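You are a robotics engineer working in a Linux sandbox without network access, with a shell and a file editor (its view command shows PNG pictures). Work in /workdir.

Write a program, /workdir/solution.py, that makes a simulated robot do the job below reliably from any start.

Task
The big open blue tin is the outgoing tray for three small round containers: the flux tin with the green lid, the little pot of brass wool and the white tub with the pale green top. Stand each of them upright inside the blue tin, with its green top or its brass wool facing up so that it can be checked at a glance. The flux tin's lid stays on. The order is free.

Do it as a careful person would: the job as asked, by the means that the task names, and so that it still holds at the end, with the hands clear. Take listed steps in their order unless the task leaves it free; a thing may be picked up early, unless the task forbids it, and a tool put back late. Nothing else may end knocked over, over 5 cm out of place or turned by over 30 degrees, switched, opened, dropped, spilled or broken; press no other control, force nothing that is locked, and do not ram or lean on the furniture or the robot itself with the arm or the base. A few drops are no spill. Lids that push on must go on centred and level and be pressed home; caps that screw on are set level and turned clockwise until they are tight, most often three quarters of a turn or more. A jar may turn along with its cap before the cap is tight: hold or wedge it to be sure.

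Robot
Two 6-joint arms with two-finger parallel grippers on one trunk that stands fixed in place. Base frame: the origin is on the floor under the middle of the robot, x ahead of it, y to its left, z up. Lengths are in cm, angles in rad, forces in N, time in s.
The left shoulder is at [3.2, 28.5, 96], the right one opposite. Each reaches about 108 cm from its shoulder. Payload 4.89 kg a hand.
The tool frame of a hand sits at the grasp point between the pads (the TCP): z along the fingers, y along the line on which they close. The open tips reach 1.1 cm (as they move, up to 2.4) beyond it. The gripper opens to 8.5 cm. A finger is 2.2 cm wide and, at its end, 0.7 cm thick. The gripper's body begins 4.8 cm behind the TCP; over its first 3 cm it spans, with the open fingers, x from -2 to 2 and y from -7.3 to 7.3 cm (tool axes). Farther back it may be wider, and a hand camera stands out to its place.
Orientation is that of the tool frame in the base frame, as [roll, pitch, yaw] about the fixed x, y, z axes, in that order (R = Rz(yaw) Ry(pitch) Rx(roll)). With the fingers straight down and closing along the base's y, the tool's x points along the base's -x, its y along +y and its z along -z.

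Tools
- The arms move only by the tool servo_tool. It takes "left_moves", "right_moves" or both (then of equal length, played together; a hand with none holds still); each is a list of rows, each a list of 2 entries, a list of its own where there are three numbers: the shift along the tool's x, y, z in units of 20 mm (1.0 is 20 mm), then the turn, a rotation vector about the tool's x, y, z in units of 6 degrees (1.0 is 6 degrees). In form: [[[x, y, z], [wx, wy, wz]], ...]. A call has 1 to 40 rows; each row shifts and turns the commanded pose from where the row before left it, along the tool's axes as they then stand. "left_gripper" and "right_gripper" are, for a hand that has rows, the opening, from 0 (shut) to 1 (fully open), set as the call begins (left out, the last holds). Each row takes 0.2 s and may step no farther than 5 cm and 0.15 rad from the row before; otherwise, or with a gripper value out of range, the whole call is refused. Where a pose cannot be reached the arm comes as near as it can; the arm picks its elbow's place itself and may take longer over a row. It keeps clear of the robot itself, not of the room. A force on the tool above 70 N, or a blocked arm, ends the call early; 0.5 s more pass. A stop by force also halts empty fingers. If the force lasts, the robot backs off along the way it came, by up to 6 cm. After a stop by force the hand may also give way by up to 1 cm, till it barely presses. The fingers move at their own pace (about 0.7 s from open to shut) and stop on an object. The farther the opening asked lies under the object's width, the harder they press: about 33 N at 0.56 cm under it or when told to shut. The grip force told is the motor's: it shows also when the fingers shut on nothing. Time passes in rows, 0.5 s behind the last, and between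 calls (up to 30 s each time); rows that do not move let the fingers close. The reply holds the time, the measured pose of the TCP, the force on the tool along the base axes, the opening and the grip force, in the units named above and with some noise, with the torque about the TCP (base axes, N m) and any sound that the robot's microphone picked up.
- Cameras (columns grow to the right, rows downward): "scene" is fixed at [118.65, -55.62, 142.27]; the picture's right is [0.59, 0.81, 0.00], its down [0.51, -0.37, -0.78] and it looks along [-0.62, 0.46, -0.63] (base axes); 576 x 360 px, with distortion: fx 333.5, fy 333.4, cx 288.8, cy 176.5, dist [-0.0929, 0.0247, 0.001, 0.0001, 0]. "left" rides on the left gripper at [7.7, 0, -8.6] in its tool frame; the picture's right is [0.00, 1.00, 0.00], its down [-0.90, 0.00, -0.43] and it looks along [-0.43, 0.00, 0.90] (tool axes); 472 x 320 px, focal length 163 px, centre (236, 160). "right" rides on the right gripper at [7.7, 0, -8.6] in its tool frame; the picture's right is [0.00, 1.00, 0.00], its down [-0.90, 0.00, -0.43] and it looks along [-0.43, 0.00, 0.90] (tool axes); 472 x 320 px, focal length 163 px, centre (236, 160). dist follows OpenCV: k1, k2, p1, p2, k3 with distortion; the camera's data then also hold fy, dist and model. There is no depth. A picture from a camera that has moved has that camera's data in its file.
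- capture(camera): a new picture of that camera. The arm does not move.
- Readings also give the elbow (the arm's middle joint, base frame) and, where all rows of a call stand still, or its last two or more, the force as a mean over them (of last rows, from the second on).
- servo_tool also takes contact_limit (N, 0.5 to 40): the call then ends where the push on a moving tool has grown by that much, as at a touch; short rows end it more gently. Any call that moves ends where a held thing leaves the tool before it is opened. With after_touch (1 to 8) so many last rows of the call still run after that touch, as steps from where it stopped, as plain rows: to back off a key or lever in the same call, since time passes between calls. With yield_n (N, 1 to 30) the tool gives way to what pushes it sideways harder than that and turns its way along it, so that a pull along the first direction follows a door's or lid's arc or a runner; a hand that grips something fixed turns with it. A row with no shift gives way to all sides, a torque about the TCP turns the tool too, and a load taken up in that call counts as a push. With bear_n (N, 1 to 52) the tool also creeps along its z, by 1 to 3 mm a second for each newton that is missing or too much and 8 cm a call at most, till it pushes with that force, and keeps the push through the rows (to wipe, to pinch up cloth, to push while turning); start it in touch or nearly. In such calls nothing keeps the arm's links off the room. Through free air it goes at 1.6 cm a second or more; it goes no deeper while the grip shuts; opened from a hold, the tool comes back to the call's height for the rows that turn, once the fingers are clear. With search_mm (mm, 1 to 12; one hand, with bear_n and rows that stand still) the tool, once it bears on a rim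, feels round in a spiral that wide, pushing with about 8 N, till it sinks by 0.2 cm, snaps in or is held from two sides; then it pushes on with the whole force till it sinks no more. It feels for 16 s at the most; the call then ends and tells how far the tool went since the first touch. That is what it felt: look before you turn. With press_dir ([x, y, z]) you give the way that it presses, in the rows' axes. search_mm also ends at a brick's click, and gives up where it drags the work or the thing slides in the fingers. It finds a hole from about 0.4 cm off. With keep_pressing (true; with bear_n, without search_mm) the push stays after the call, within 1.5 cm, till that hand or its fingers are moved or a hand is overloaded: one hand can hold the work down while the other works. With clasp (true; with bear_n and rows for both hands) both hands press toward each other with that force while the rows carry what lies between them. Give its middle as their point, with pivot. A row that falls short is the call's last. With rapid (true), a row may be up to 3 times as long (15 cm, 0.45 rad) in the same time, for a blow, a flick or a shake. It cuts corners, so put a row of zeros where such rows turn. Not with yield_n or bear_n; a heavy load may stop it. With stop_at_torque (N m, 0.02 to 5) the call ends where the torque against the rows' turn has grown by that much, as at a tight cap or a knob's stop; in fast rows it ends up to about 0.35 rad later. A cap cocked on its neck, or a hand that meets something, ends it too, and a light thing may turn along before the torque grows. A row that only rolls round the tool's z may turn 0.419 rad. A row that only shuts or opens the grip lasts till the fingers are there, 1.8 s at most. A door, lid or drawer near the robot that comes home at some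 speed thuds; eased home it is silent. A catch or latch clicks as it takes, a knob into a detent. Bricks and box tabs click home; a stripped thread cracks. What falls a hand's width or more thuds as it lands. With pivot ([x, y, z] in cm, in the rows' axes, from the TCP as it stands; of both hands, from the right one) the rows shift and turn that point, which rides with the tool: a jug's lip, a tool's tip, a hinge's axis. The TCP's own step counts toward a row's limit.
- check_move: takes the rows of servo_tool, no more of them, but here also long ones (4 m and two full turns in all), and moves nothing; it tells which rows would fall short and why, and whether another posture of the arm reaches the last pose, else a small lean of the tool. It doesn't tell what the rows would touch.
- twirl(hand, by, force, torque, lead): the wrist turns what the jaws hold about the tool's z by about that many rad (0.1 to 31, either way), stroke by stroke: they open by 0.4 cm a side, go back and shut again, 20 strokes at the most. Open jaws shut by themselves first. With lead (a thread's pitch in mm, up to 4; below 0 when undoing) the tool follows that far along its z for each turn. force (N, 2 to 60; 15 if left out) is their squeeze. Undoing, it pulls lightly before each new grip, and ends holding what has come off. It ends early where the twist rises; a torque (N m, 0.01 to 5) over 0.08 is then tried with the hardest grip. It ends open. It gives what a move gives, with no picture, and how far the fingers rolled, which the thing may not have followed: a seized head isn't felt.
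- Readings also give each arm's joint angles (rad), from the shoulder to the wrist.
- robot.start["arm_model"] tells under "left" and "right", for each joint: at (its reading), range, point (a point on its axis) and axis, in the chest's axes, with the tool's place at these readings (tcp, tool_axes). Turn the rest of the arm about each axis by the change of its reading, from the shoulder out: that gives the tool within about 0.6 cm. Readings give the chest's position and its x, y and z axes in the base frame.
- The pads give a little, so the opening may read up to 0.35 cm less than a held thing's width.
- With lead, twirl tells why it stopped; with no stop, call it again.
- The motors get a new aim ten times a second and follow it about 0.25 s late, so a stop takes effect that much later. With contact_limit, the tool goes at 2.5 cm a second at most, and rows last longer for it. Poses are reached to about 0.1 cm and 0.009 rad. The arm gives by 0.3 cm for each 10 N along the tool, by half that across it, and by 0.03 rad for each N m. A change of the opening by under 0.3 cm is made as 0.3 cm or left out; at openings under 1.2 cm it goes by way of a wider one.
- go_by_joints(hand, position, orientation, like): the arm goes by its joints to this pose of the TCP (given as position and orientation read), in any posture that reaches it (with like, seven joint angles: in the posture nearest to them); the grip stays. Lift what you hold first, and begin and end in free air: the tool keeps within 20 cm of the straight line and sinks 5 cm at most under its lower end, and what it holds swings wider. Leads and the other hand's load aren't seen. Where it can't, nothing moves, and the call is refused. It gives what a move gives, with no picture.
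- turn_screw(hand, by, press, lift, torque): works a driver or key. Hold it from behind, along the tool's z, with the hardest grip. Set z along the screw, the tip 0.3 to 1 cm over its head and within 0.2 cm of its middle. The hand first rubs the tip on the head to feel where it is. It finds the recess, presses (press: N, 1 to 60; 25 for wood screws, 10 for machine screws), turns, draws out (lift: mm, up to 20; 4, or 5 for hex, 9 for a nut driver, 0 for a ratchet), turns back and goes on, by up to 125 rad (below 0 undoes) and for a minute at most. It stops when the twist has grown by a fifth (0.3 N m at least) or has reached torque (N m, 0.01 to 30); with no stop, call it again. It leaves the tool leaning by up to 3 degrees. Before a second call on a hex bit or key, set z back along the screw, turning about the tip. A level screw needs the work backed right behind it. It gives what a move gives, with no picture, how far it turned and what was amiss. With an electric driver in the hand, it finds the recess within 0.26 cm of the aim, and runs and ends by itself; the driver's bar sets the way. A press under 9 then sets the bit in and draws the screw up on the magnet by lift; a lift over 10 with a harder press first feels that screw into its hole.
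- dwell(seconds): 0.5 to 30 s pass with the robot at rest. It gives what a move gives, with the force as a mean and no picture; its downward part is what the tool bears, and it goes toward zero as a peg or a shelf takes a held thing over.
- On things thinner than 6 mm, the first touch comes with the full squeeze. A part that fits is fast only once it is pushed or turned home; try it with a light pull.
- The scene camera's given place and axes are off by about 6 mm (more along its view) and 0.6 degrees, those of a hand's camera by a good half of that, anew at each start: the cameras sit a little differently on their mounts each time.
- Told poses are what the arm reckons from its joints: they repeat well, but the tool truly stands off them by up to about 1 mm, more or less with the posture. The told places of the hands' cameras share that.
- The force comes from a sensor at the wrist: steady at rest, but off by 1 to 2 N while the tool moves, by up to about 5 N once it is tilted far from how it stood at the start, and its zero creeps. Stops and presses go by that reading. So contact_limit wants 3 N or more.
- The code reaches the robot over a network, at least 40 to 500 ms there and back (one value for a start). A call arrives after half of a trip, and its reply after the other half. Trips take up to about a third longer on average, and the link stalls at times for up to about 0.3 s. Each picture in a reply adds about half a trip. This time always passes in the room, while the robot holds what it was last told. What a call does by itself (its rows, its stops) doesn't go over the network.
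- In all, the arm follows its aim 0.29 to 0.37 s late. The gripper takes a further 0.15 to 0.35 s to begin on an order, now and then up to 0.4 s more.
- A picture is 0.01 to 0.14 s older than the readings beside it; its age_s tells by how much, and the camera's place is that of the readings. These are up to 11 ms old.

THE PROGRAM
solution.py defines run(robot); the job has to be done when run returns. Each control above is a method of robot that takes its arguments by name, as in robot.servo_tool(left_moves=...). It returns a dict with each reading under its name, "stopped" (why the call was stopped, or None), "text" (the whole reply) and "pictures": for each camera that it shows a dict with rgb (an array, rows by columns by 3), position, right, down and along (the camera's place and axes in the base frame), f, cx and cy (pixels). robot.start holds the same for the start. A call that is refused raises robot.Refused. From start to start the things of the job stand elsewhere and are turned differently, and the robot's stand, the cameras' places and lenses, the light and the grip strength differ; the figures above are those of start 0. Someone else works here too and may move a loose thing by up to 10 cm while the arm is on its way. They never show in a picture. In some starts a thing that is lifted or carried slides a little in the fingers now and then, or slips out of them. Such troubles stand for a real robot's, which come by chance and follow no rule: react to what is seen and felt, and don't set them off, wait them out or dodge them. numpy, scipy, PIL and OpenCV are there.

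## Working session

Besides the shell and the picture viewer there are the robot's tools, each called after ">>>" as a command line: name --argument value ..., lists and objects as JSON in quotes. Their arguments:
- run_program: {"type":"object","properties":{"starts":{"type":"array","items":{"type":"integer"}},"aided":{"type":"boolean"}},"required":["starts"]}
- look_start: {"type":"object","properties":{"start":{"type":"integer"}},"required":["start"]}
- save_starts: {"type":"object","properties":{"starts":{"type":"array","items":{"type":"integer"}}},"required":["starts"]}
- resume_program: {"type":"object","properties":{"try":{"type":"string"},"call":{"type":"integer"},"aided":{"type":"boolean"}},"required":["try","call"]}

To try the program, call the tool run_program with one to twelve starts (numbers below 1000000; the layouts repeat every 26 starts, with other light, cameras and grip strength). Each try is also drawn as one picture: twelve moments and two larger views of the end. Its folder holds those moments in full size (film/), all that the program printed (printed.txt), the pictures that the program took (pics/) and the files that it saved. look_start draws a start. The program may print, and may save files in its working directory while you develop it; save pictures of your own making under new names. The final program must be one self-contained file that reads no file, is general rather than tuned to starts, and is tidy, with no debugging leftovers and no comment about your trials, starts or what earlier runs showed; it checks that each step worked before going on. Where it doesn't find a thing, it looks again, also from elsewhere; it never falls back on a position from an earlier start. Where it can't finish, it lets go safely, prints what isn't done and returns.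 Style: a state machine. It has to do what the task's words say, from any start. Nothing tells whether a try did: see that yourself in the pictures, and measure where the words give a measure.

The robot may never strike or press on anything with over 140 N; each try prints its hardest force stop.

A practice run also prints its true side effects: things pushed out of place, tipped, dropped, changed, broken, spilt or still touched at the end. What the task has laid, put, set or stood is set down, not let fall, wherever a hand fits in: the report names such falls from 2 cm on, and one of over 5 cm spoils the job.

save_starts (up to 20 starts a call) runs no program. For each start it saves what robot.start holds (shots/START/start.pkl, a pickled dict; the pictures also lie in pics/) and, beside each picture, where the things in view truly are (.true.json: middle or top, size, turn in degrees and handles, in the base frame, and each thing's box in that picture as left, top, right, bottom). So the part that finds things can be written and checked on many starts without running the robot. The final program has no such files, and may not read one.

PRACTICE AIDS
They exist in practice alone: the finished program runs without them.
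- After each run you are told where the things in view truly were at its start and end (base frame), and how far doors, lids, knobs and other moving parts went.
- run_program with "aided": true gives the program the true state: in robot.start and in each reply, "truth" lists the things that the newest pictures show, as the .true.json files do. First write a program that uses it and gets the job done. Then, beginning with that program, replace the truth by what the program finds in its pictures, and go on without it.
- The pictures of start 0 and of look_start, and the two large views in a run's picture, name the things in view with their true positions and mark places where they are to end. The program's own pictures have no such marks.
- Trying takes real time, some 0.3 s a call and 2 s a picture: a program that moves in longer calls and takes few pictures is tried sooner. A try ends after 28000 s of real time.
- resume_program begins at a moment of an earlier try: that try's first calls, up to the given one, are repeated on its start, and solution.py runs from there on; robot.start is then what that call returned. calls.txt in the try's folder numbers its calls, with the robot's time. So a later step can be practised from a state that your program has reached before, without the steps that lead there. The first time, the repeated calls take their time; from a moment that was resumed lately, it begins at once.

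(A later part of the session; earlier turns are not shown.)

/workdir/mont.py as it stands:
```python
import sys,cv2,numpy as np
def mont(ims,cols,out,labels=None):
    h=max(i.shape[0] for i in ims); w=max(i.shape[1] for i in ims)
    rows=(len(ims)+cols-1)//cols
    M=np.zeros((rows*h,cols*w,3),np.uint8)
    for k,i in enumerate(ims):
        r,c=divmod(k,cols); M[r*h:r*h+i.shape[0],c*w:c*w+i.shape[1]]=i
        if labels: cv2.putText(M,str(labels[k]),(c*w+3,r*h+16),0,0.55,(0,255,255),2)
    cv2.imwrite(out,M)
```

View /workdir/v/scene18.png

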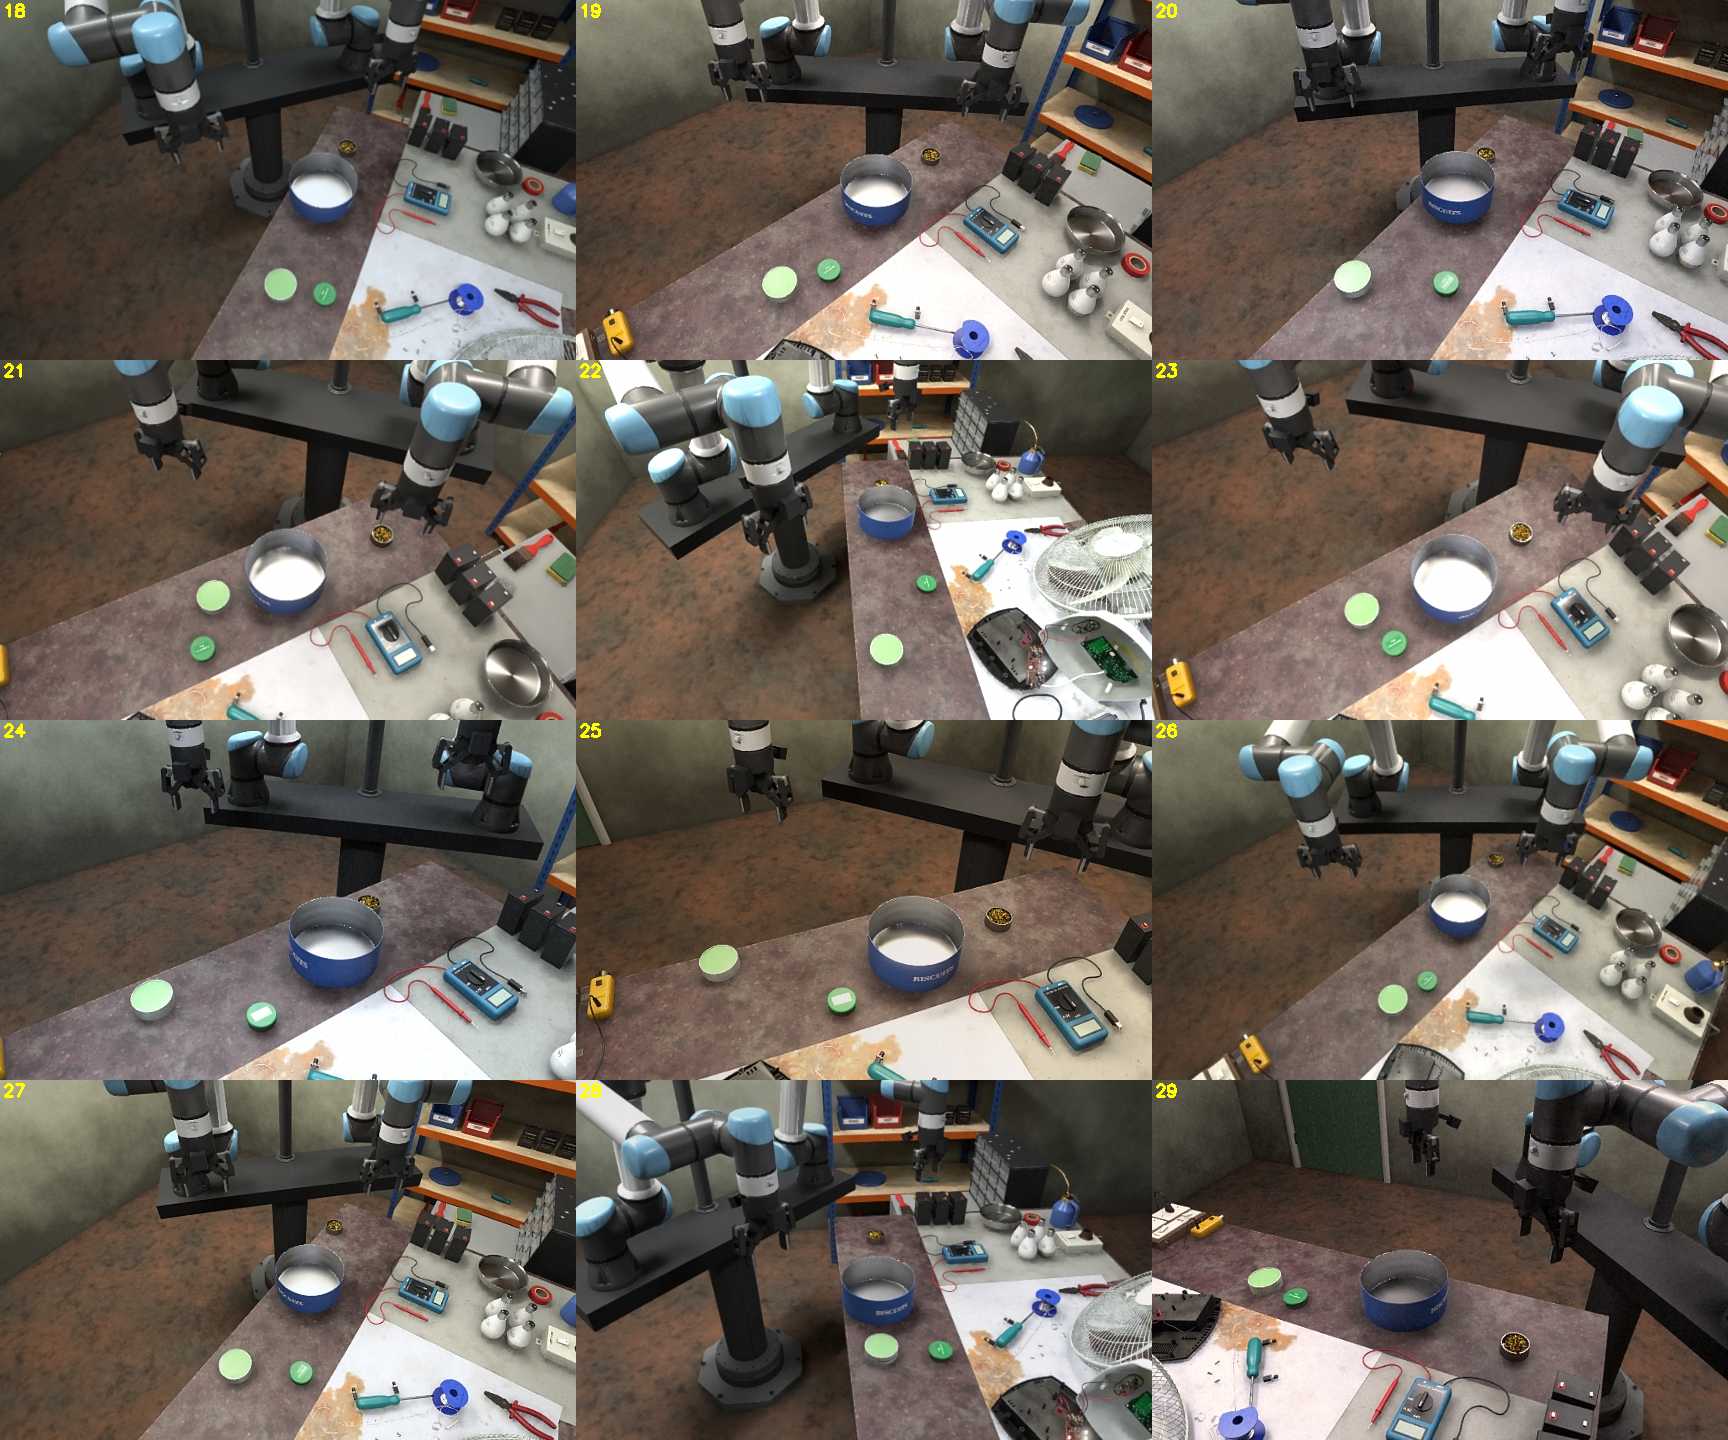

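```bash
cd /workdir; mkdir -p dev; cat > dev/base.py <<'E'
import numpy as np, cv2, pickle, time
from scipy.spatial.transform import Rotation as Rot
np.set_printoptions(precision=3, suppress=True, linewidth=200)
def unit(v): v=np.asarray(v,float); return v/np.linalg.norm(v)
def tool_R(az, tilt=0.0):
    """camera side (tool x) toward azimuth az; fingers lean by tilt toward az"""
    h=np.array([np.cos(az),np.sin(az),0.]); u=np.array([0,0,1.])
    z=h*np.sin(tilt)-u*np.cos(tilt); x=h*np.cos(tilt)+u*np.sin(tilt)
    return np.column_stack([x,np.cross(z,x),z])
class B:
    def __init__(s,robot):
        s.r=robot; s.last=robot.start; s.log=[]; s.truth={}
        s.note(robot.start)
    def note(s,rep):
        if 'left_position' in rep or 'right_position' in rep:
            s.last={**s.last,**rep}
        tr=rep.get('truth')
        if tr:
            if isinstance(tr,dict): tr=tr.get('things',[])
            for t in tr: s.truth[t['name']]=t
        return rep
    def pose(s,h):
        return np.array(s.last[h+'_position']),Rot.from_euler('xyz',s.last[h+'_orientation']).as_matrix()
    def rows(s,p0,R0,p1,R1,step=4.0,turn=0.13):
        rv=Rot.from_matrix(R0.T@R1).as_rotvec()
        n=int(max(1,np.ceil(np.linalg.norm(p1-p0)/step),np.ceil(np.linalg.norm(rv)/turn)))
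        out=[];R=R0
        for i in range(n):
            out.append([(R.T@(p1-p0)/n/2).tolist(),(rv/n/np.radians(6)).tolist()])
            R=R@Rot.from_rotvec(rv/n).as_matrix()
        return out
    def go(s,h,p,R=None,grip=None,step=4.0,turn=0.13,tag='',**kw):
        p0,R0=s.pose(h); p=np.array(p,float)
        if R is None: R=R0
        rows=s.rows(p0,R0,p,R,step,turn)
        while rows:
            a={h+'_moves':rows[:40]}; rows=rows[40:]
            if grip is not None: a[h+'_gripper']=float(grip)
            t0=s.last['time']
            rep=s.note(s.r.servo_tool(**a,**kw))
            if rep['stopped']: break
        q,Q=s.pose(h)
        print(f"go {tag} {h} t={rep['time']} to {p} err {q-p} rot {np.degrees(Rot.from_matrix(R.T@Q).as_rotvec())} F {rep[h+'_force']} w {rep[h+'_width']} gf {rep[h+'_gripper_force']} q {rep[h+'_joint angles']} stop {rep['stopped']}")
        return rep
    def grip(s,h,w,n=1):
        rep=s.note(s.r.servo_tool(**{h+'_moves':[[[0,0,0],[0,0,0]]]*n,h+'_gripper':float(np.clip(w/8.5,0,1))}))
        print(f"grip {w} t={rep['time']} pos {rep[h+'_position']} w {rep[h+'_width']} gf {rep[h+'_gripper_force']} F {rep[h+'_force']} T {rep[h+'_wrist_torque']} stop {rep['stopped']}")
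        return rep
    def cap(s,c,tag=''):
        rep=s.note(s.r.capture(camera=c))
        s.log.append((tag,c,{k:v for k,v in rep.items()},dict(s.last)|{'pictures':None,'scene':None,'left':None,'right':None}))
        return rep
    def save(s):
        pickle.dump(s.log,open('log.pkl','wb'))
    def at(s,n): return np.array(s.truth[n]['centre'])
TUB='tub of degreasing paste';POT='brass wool tip cleaner';FLUX='flux tin';TIN='spares tin'
E
cat > dev/e1.py <<'E'
def run(robot):
    b=B(robot)
    print(robot.start.keys()); print(robot.start.get('truth'))
    print([a for a in dir(robot) if not a.startswith('_')])
    tub=b.at(TUB); flux=b.at(FLUX); pot=b.at(POT); tin=b.at(TIN)
    R=tool_R(np.pi)
    rep=b.go('right',[tub[0]-5,tub[1],95],R)
    print(rep.keys()); print(rep['text']); print(rep.get('pictures',{}).keys())
    rep=b.cap('right'); print(rep.keys()); print(rep['text'])
    b.go('right',[tub[0],tub[1],86],R); b.cap('right')
    b.go('right',[tub[0],tub[1],80.5],R); b.cap('right')
    b.go('right',[tub[0]-7,tub[1],78.5],R); b.cap('right')
    b.go('right',[tub[0]-7,tub[1],86],R)
    b.go('right',[flux[0],flux[1],86],R); b.cap('right')
    b.go('right',[flux[0],flux[1],81],R); b.cap('right')
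    b.go('right',[flux[0],flux[1],95],R)
    c=robot.check_move(right_moves=[[[-15,0,0],[0,0,0]]]); print(c)
    b.go('right',[70,-35,100],R)
    b.go('left',[pot[0],pot[1],95],R); b.cap('left')
    b.go('left',[pot[0],pot[1],86],R); b.cap('left')
    b.go('left',[pot[0],pot[1],81],R); b.cap('left')
    b.go('left',[pot[0],pot[1],95],R)
    b.go('left',[tin[0],tin[1],95],R); b.cap('left')
    b.cap('scene')
    b.save()
E
cat dev/base.py dev/e1.py > solution.py
```

```text
(no output)
```

>>> run_program --starts '[0]' --aided true

```text
start 0: the program ran to its end; ended at 32 s after 26 calls; force stops 0; side effects: none; picture: runs/003_start0/film.png
truly, at the start (base frame, cm): flux tin middle [86.3, -12.7, 76.9], turned -45.0 degrees; spares tin middle [60.8, -2.5, 80.2], turned -147.0 degrees; brass wool tip cleaner middle [37.0, 13.0, 77.2], turned -103.0 degrees; tub of degreasing paste middle [91.9, -22.0, 77.2], turned 3.0 degrees; black meter lead middle [59.5, 28.9, 76.3]; brass wool middle [37.0, 13.0, 78.1], slid to -0.0 (shut 0.0, open 1.1); voltmeter dial middle [69.7, 27.3, 79.3], turned to 0.0 degrees (shut 0.0, open 90.0); six volt battery middle [47.4, 39.6, 81.3], turned -48.0 degrees; six volt battery middle [51.9, 43.6, 81.3], turned -44.0 degrees; red meter lead middle [70.7, 14.6, 76.3]; blue voltmeter middle [70.7, 28.3, 77.4], turned -45.0 degrees; red meter probe middle [75.9, 22.9, 76.6], turned -135.0 degrees; black meter clip middle [68.2, 36.4, 76.6], turned -45.0 degrees; six volt battery middle [56.4, 47.5, 81.3], turned -40.0 degrees; flux tin lid middle [86.3, -12.7, 77.6], turned -45.0 degrees
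truly, at the end (base frame, cm): flux tin middle [86.3, -12.7, 76.9], turned -45.0 degrees; spares tin middle [60.8, -2.5, 80.2], turned -147.0 degrees; brass wool tip cleaner middle [35.1, 20.6, 77.2], turned -102.0 degrees; tub of degreasing paste middle [91.9, -22.0, 77.2], turned 3.0 degrees; red meter lead middle [70.7, 14.6, 76.3]; flux tin lid middle [86.3, -12.7, 77.6], turned -45.0 degrees; red meter probe middle [75.9, 22.9, 76.6], turned -135.0 degrees; voltmeter dial middle [69.7, 27.3, 79.3], turned to 0.0 degrees (shut 0.0, open 90.0); black meter lead middle [59.5, 28.9, 76.3]; blue voltmeter middle [70.7, 28.3, 77.4], turned -45.0 degrees; new power switch middle [94.4, -1.4, 76.6], turned 175.0 degrees; brass wool middle [35.1, 20.6, 78.1], slid to -0.0 (shut 0.0, open 1.1); new power switch middle [95.1, 8.7, 76.6], turned 175.0 degrees; teal cross screwdriver middle [97.6, 7.5, 77.4], turned 83.0 degrees; black meter clip middle [68.2, 36.4, 76.6], turned -45.0 degrees; solder wire middle [100.6, 5.2, 76.7]
truly, parts that move: brass wool slides from 0 (shut) to 11 (open) mm: -0 at the start, -0 to -0 on the way, -0 at the end; voltmeter dial turns from 0 (shut) to 90 (open) degrees: 0 at the start, 0 to 0 on the way, 0 at the end; new power switch button slides from 0 (shut) to 3 (open) mm: -0 at the start, -0 to -0 on the way, -0 at the end
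river', 'centre': [97.6, 7.5, 77.4], 'size': [18.3, 2.8, 2.8], 'yaw': 83.0, 'tilt': 0, 'foot_top_z': [76.0, 78.8]}, {'name': 'new power switch button', 'centre': [93.5, 8.8, 76.5], 'handles': [[93.1, 8.8, 76.5]], 'moves': 'slides', 'axis': [1.0, -0.08, -0.04], 'now': -0.0, 'shut_open': [0.0, 0.3]}, {'name': 'solder wire', 'centre': [100.6, 5.2, 76.7], 'corners': [[104.2, 19.2, 78.3], [101.7, 18.8, 78.0], [95.3, -10.8, 76.1], [97.6, -13.0, 76.1]], 'top_z': 78.7}, {'name': 'new power switch', 'centre': [95.1, 8.7, 76.6], 'size': [1.6, 1.4, 1.2], 'yaw': 175.0, 'tilt': 178, 'foot_top_z': [75.9, 77.2]}, {'name': 'black battery wire', 'centre': [113.1, -12.5, 79.6], 'corners': [[117.4, -16.9, 80.2], [110.2, -8.8, 78.7], [108.5, -10.5, 78.2], [117.4, -16.9, 80.2]], 'top_z': 80.2}, {'name': 'red battery wire', 'centre': [115.5, -13.2, 81.5], 'corners': [[115.6, -11.9, 80.9], [114.5, -12.5, 81.9], [115.5, -14.8, 81.5], [117.2, -13.5, 80.2]], 'top_z': 82.7}, {'name': 'fan bottom plate', 'centre': [114.4, -14.8, 78.7], 'size': [20.8, 20.6, 5.4], 'yaw': -23.0, 'tilt': 0, 'foot_top_z': [76.0, 81.4]}, {'name': 'red battery connector', 'centre': [115.5, -14.8, 80.7], 'size': [0.8, 0.5, 1.3], 'yaw': -23.0, 'tilt': 0, 'foot_top_z': [80.1, 81.4]}, {'name': 'black meter lead', 'centre': [59.5, 28.9, 76.3], 'corners': [[66.6, 34.9, 76.6], [56.0, 33.3, 76.2], [54.7, 27.1, 76.2], [64.0, 23.7, 76.7]], 'top_z': 77.2}], 'pictures': {}}
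go  right t=19.5 to [ 70. -35. 100.] err [-0.01 -0.07 -0.01] rot [0.034 0.229 0.023] F [-0.1, 0.0, 0.4] w 8.52 gf 0.0 q [-0.101, 0.374, 0.0, 1.491, 1.862, 1.571, -0.103] stop None
go  left t=21.7 to [37. 13. 95.] err [-0.03  0.06  0.  ] rot [-0.091 -0.115 -0.091] F [1.0, -0.5, -1.0] w 8.52 gf 0.2 q [0.431, -0.094, 0.0, 2.175, 2.08, 1.573, 0.433] stop None
go  left t=23.8 to [37. 13. 86.] err [-0.01 -0.04  0.03] rot [-0.034  0.    -0.091] F [-0.2, 0.3, -0.7] w 8.52 gf 0.1 q [0.433, 0.072, 0.0, 2.3, 2.37, 1.571, 0.433] stop None
go  left t=25.8 to [37. 13. 81.] err [ 0.   -0.02 -0.03] rot [-0.091  0.115 -0.091] F [0.7, -0.2, -1.3] w 8.52 gf 0.0 q [0.431, 0.199, 0.0, 2.349, 2.545, 1.571, 0.433] stop None
go  left t=28.1 to [37. 13. 95.] err [-0.05  0.11  0.03] rot [-0.023 -0.     0.378] F [0.4, 0.0, -1.5] w 8.52 gf 0.0 q [0.429, -0.098, 0.0, 2.176, 2.08, 1.571, 0.422] stop None
go  left t=30.7 to [60.8 -2.5 95. ] err [ 0.05 -0.02  0.13] rot [0.091 0.115 0.091] F [-0.1, 0.8, -0.9] w 8.52 gf 0.1 q [0.49, 0.553, 0.0, 1.353, 1.904, 1.567, 0.489] stop None
```

```bash
cd /workdir; ls -R runs/003_start0; cut -c1-600 runs/003_start0/printed.txt; cat runs/003_start0/calls.txt | cut -c1-200
```

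```text
runs/003_start0:
calls.txt
film
film.png
log.pkl
pics
printed.txt
solution.py

runs/003_start0/film:
00_0s.png
01_7s.png
02_7s.png
03_12s.png
04_19s.png
05_19s.png
06_26s.png
07_26s.png
08_31s.png
09_32s.png
10_32s.png
11_32s.png

runs/003_start0/pics:
000_left.json
000_left.png
000_right.json
000_right.png
000_scene.json
000_scene.png
002_right.json
002_right.png
004_right.json
004_right.png
007_right.json
007_right.png
009_right.json
009_right.png
013_right.json
013_right.png
015_right.json
015_right.png
021_left.json
021_left.png
023_left.json
023_left.png
026_left.json
026_left.png
029_left.json
029_left.png
031_scene.json
031_scene.png
dict_keys(['stopped', 'text', 'time', 'left_position', 'left_orientation', 'left_force', 'left_wrist_torque', 'left_width', 'left_gripper_force', 'left_joint angles', 'left_elbow', 'right_position', 'right_orientation', 'right_force', 'right_wrist_torque', 'right_width', 'right_gripper_force', 'right_joint angles', 'right_elbow', 'chest position', 'chest axes', 'truth', 'pictures', 'arm_model'])
[{'name': 'flux tin', 'centre': [86.3, -12.7, 76.9], 'size': [5.4, 5.4, 1.8], 'yaw': -45.0, 'tilt': 0, 'foot_top_z': [76.0, 77.8]}, {'name': 'spares tin', 'centre': [60.8, -2.5, 80.2], 'size': [19.6, 19.6, 8.5], 'yaw': -147.0, 'tilt': 0, 'foot_top_z': [76.0, 84.5]}, {'name': 'brass wool tip cleaner', 'centre': [37.0, 13.0, 77.2], 'size': [6.2, 6.2, 2.4], 'yaw': -103.0, 'tilt': 0, 'foot_top_z': [76.0, 78.4]}, {'name': 'tub of degreasing paste', 'centre': [91.9, -22.0, 77.2], 'size': [8.0, 8.0, 2.5], 'yaw': 3.0, 'tilt': 0, 'foot_top_z': [76.0, 78.5]}, {'name': 'black meter lead', 'centre': [59.5
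['Refused', 'start']
go  right t=2.5 to [ 86.9 -22.   95. ] err [ 0.01 -0.02 -0.03] rot [ 0.091  0.172 -0.091] F [0.4, 0.6, 0.0] w 8.52 gf 0.1 q [0.08, 0.899, 0.0, 0.756, 1.651, 1.573, 0.08] stop None
dict_keys(['stopped', 'text', 'time', 'left_position', 'left_orientation', 'left_force', 'left_wrist_torque', 'left_width', 'left_gripper_force', 'left_joint angles', 'left_elbow', 'right_position', 'right_orientation', 'right_force', 'right_wrist_torque', 'right_width', 'right_gripper_force', 'right_joint angles', 'right_elbow', "right joints allow a turn about the tool's z of", 'chest position', 'chest axes', 'truth', 'pictures'])
time: 2.5
left_position: [52.84, 18.78, 108.02]
left_orientation: [3.141, 0.0, -3.14]
left_force: [0.2, 0.4, -1.4]
left_wrist_torque: [-0.04, 0.02, 0.0]
left_width: 8.52
left_gripper_force: 0.0
left_joint angles: [0.202, 0.044, 0.0, 1.688, 1.73, 1.571, 0.204]
left_elbow: [7.58, 41.0, 138.48]
right_position: [86.91, -22.02, 94.97]
right_orientation: [-3.14, -0.003, -3.14]
right_force: [0.4, 0.6, 0.0]
right_wrist_torque: [-0.08, 0.04, 0.01]
right_width: 8.52
right_gripper_force: 0.1
right_joint angles: [0.08, 0.899, 0.0, 0.756, 1.651, 1.573, 0.08]
right_elbow: [39.09, -38.59, 122.49]
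right joints allow a turn about the tool's z of: [2.967, -3.142]
chest position: [0.02, -0.01, 96.0]
chest axes: [[1.0, 0.0001, 0.0], [-0.0001, 1.0, -0.0001], [0.0, 0.0001, 1.0]]
dict_keys([])
dict_keys(['stopped', 'text', 'taken', 'truth', 'pictures'])
taken
go  right t=4.6 to [ 91.9 -22.   86. ] err [ 0.02 -0.05  0.02] rot [ 0.023  0.115 -0.091] F [0.0, 0.1, -0.3] w 8.52 gf 0.0 q [0.075, 1.121, 0.0, 0.559, 1.677, 1.571, 0.075] stop None
go  right t=6.7 to [ 91.9 -22.   80.5] err [ 0.04 -0.02  0.  ] rot [-0.09  -0.516  0.377] F [0.2, -0.3, 0.0] w 8.52 gf 0.0 q [0.077, 1.15, 0.0, 0.646, 1.803, 1.571, 0.084] stop None
go  right t=8.6 to [ 84.9 -22.   78.5] err [-0.03  0.03 -0.01] rot [-0.034  0.115  0.023] F [0.2, -0.3, 0.0] w 8.52 gf 0.0 q [0.084, 0.972, 0.0, 1.054, 2.025, 1.571, 0.084] stop None
go  right t=10.5 to [ 84.9 -22.   86. ] err [0.01 0.04 0.03] rot [-0.034  0.229  0.023] F [0.3, 0.1, -0.2] w 8.52 gf 0.1 q [0.084, 0.895, 0.0, 0.993, 1.885, 1.571, 0.082] stop None
go  right t=12.1 to [ 86.3 -12.7  86. ] err [-0.02  0.05  0.02] rot [0.091 0.229 0.023] F [0.4, 0.2, 0.5] w 8.52 gf 0.1 q [0.194, 1.018, 0.0, 0.759, 1.773, 1.573, 0.194] stop None
go  right t=14.1 to [ 86.3 -12.7  81. ] err [ 0.05 -0.04 -0.02] rot [-0.092 -0.516 -0.092] F [0.3, -0.1, 0.3] w 8.52 gf 0.2 q [0.192, 1.052, 0.0, 0.829, 1.89, 1.571, 0.19] stop None
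go  right t=16.4 to [ 86.3 -12.7  95. ] err [ 0.06 -0.02  0.03] rot [0.034 0.229 0.023] F [0.3, 0.3, -0.3] w 8.52 gf 0.1 q [0.192, 0.983, 0.0, 0.597, 1.576, 1.571, 0.192] stop None
{'stopped': None, 'text': 'right hand would fall short: row 1 (row 1: joint 3 at its end (1 is at the shoulder); short by 26.0 cm and 0.0 rad; no clear posture reaches the last pose from here)', 'right hand would fall short': 'row 1 (row 1: joint 3 at its end (1 is at the shoulder); short by 26.0 cm and 0.0 rad; no clear posture reaches the last pose from here)', 'truth': [{'name': 'flux tin', 'centre': [86.3, -12.7, 76.9], 'size': [5.4, 5.4, 1.8], 'yaw': -45.0, 'tilt': 0, 'foot_top_z': [76.0, 77.8]}, {'name': 'spares tin', 'centre': [60.8, -2.5, 80.2], 'size': [19.6, 19.6, 8.5], 'yaw': -147.0
go  right t=19.5 to [ 70. -35. 100.] err [-0.01 -0.07 -0.01] rot [0.034 0.229 0.023] F [-0.1, 0.0, 0.4] w 8.52 gf 0.0 q [-0.101, 0.374, 0.0, 1.491, 1.862, 1.571, -0.103] stop None
go  left t=21.7 to [37. 13. 95.] err [-0.03  0.06  0.  ] rot [-0.091 -0.115 -0.091] F [1.0, -0.5, -1.0] w 8.52 gf 0.2 q [0.431, -0.094, 0.0, 2.175, 2.08, 1.573, 0.433] stop None
go  left t=23.8 to [37. 13. 86.] err [-0.01 -0.04  0.03] rot [-0.034  0.    -0.091] F [-0.2, 0.3, -0.7] w 8.52 gf 0.1 q [0.433, 0.072, 0.0, 2.3, 2.37, 1.571, 0.433] stop None
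go  left t=25.8 to [37. 13. 81.] err [ 0.   -0.02 -0.03] rot [-0.091  0.115 -0.091] F [0.7, -0.2, -1.3] w 8.52 gf 0.0 q [0.431, 0.199, 0.0, 2.349, 2.545, 1.571, 0.433] stop None
go  left t=28.1 to [37. 13. 95.] err [-0.05  0.11  0.03] rot [-0.023 -0.     0.378] F [0.4, 0.0, -1.5] w 8.52 gf 0.0 q [0.429, -0.098, 0.0, 2.176, 2.08, 1.571, 0.422] stop None
go  left t=30.7 to [60.8 -2.5 95. ] err [ 0.05 -0.02  0.13] rot [0.091 0.115 0.091] F [-0.1, 0.8, -0.9] w 8.52 gf 0.1 q [0.49, 0.553, 0.0, 1.353, 1.904, 1.567, 0.489] stop None
1 2.5 s servo_tool
2 2.8 s capture
3 4.6 s servo_tool
4 4.9 s capture
5 6.7 s servo_tool
6 7.0 s capture
7 8.6 s servo_tool
8 8.9 s capture
9 10.5 s servo_tool
10 12.1 s servo_tool
11 12.5 s capture
12 14.1 s servo_tool
13 14.4 s capture
14 16.4 s servo_tool
15 16.7 s check_move
16 19.5 s servo_tool
17 21.7 s servo_tool
18 22.0 s capture
19 23.8 s servo_tool
20 24.2 s capture
21 25.8 s servo_tool
22 26.1 s capture
23 28.1 s servo_tool
24 30.7 s servo_tool
25 31.1 s capture
26 31.6 s capture
```

View /workdir/runs/003_start0/film.png

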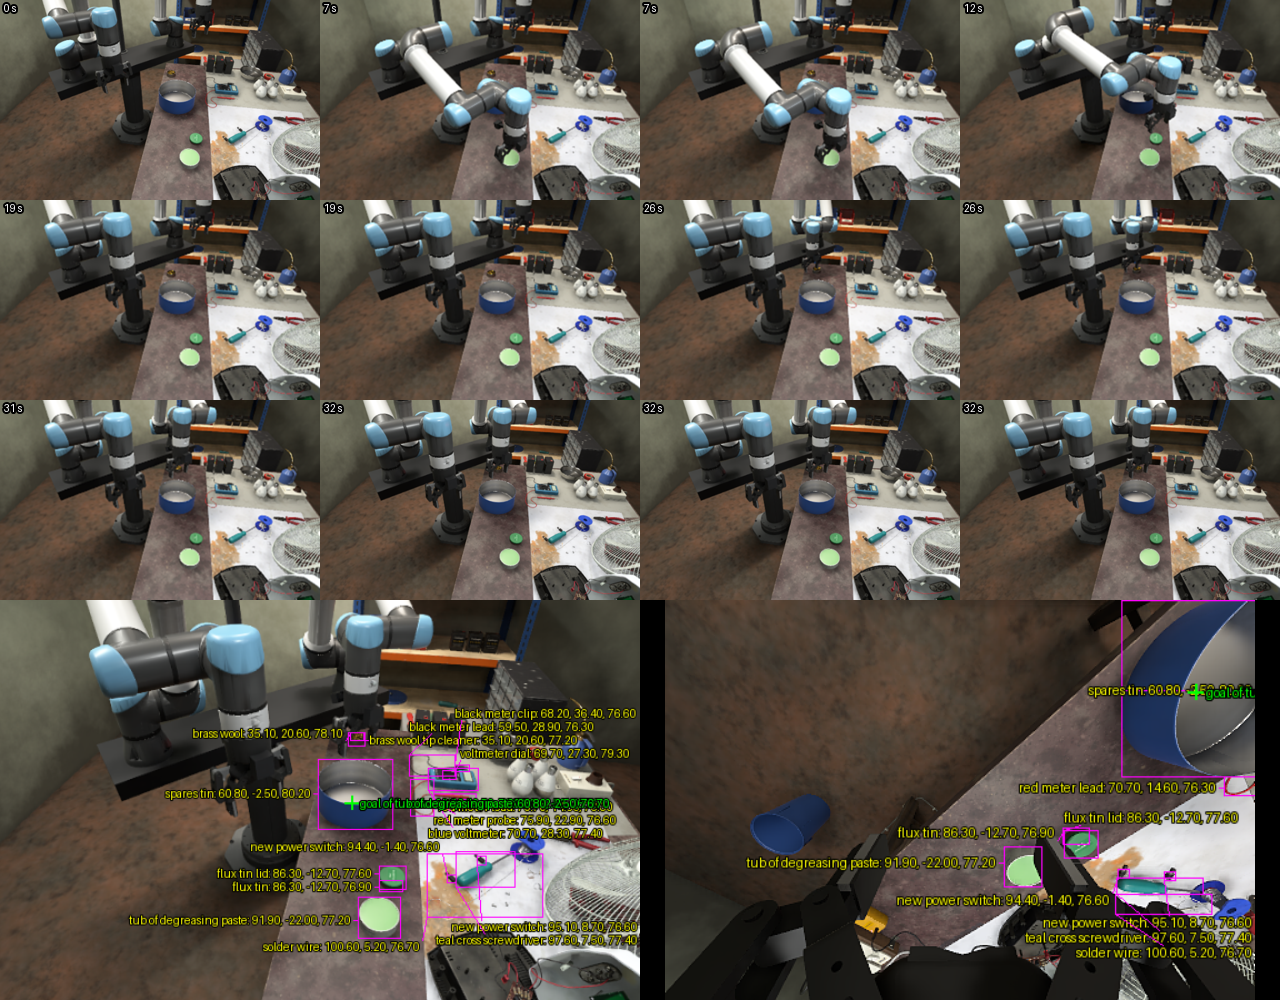

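```bash
cd /workdir; python3 -c "
from mont import *
import glob
f=sorted(glob.glob('runs/003_start0/pics/0*_[lr]*.png'))[2:]
mont([cv2.resize(cv2.imread(x),None,fx=1.3,fy=1.3,interpolation=cv2.INTER_CUBIC) for x in f],3,'v/a.png',[x[-13:] for x in f])
"
```

```text
(no output)
```

View /workdir/v/a.png

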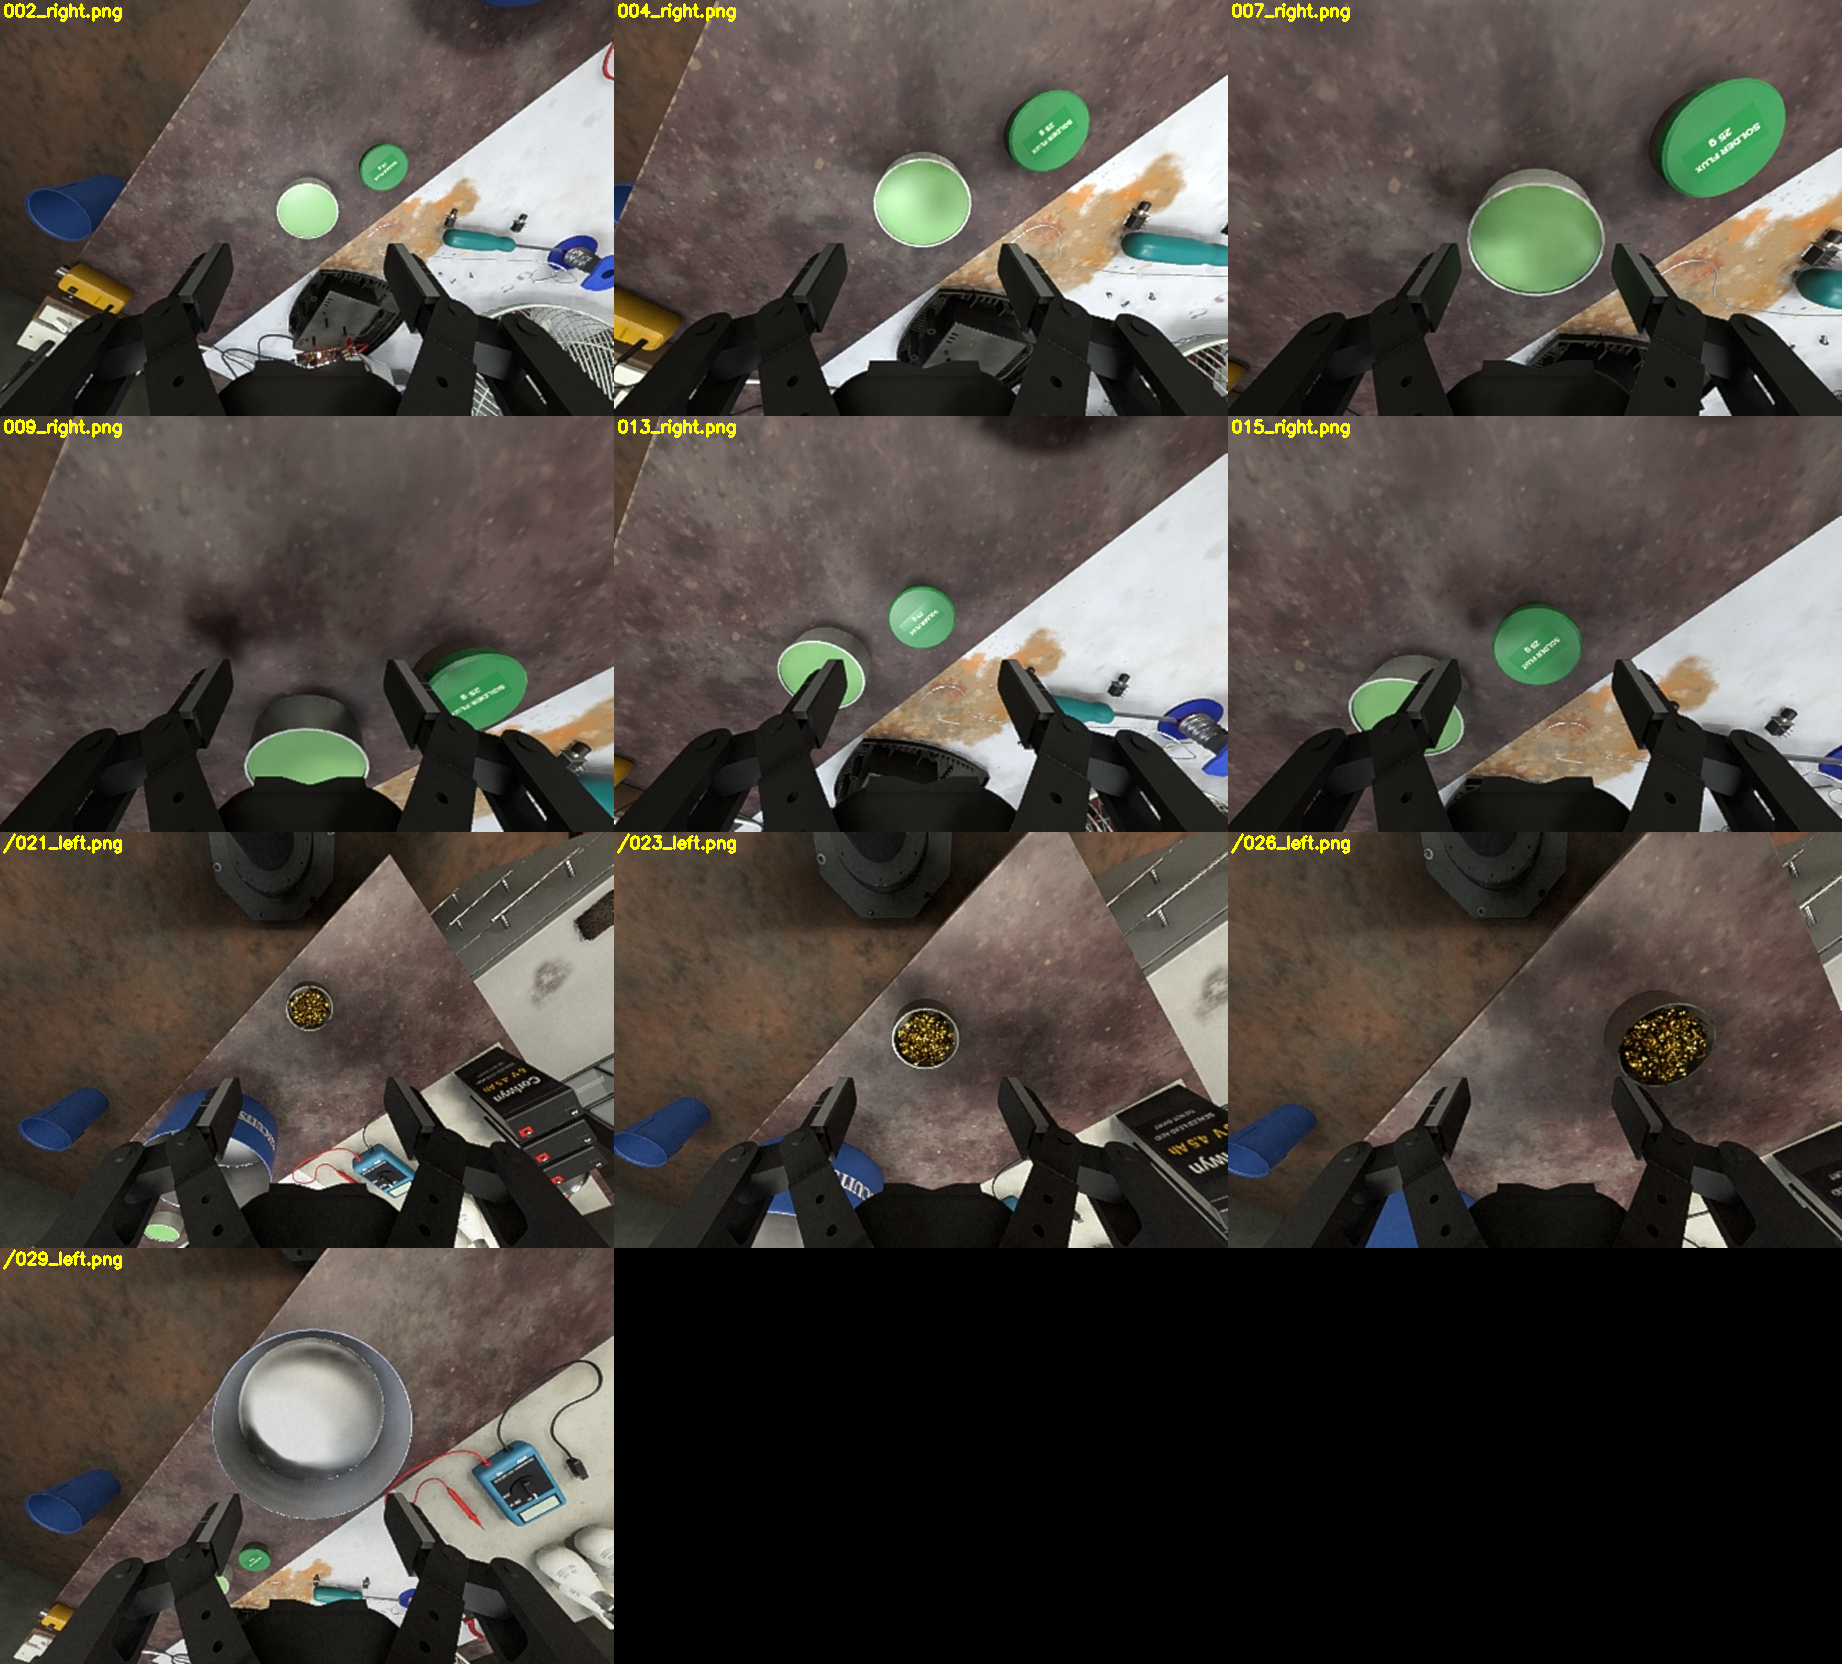

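```bash
cd /workdir; df -h . | tail -1; cat > dev/cam.py <<'E'
import numpy as np, cv2, json, pickle
def project(c,P):
    d=np.asarray(P,float)-c['position']
    z=d@np.array(c['along']); x=d@np.array(c['right'])/z; y=d@np.array(c['down'])/z
    if 'dist' in c:
        k1,k2,p1,p2,k3=c['dist']; r=x*x+y*y; g=1+r*(k1+r*(k2+r*k3))
        x,y=x*g+2*p1*x*y+p2*(r+2*x*x), y*g+p1*(r+2*y*y)+2*p2*x*y
    return np.stack([c['cx']+c['f']*x,c['cy']+c.get('fy',c['f'])*y],-1)
def ray(c,uv):
    K=np.array([[c['f'],0,c['cx']],[0,c.get('fy',c['f']),c['cy']],[0,0,1]])
    x,y=cv2.undistortPoints(np.array([[uv]],float),K,np.array(c.get('dist',[0]*5),float))[0,0]
    return np.array(c['along'])+x*np.array(c['right'])+y*np.array(c['down'])
E
python3 - <<'E'
import sys; sys.path.insert(0,'/workdir/dev')
from cam import *
from mont import *
from scipy.spatial.transform import Rotation as Rot
ims=[]
for s,h in ((4,'left'),(29,'left'),(21,'left'),(3,'left'),(6,'right'),(22,'right')):
    d=pickle.load(open(f'/workdir/shots/{s}/start.pkl','rb')); c=d['scene']
    p=np.array(d[h+'_position']); R=Rot.from_euler('xyz',d[h+'_orientation']).as_matrix()
    k=4; im=cv2.resize((np.power(c['rgb'][...,::-1]/255,0.55)*255).astype(np.uint8),None,fx=k,fy=k,interpolation=cv2.INTER_CUBIC)
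    def P(q): return tuple((project(c,p+R@np.array(q,float))*k).astype(int))
    def box(lo,hi,col):
        import itertools
        C=list(itertools.product(*zip(lo,hi)))
        for a in C:
            for b in C:
                if sum(x!=y for x,y in zip(a,b))==1: cv2.line(im,P(a),P(b),col,1)
    box((-2,-7.3,-7.8),(2,7.3,-4.8),(0,255,0)); box((-1.1,4.26,-2.6),(1.1,4.96,1.1),(0,0,255)); box((-1.1,-4.96,-2.6),(1.1,-4.26,1.1),(0,0,255))
    cv2.circle(im,P((7.7,0,-8.6)),3,(0,255,255),-1)
    u,v=P((2,0,-7)); im=cv2.copyMakeBorder(im,300,300,300,300,0); ims.append(im[v+30:v+570,u+20:u+580])
mont(ims,3,'/workdir/v/a.png')
E
```

```text
/dev/vda        252G  1.5G   80G   2% /Traceback (most recent call last):
  File "<stdin>", line 7, in <module>
KeyError: 'scene'
```

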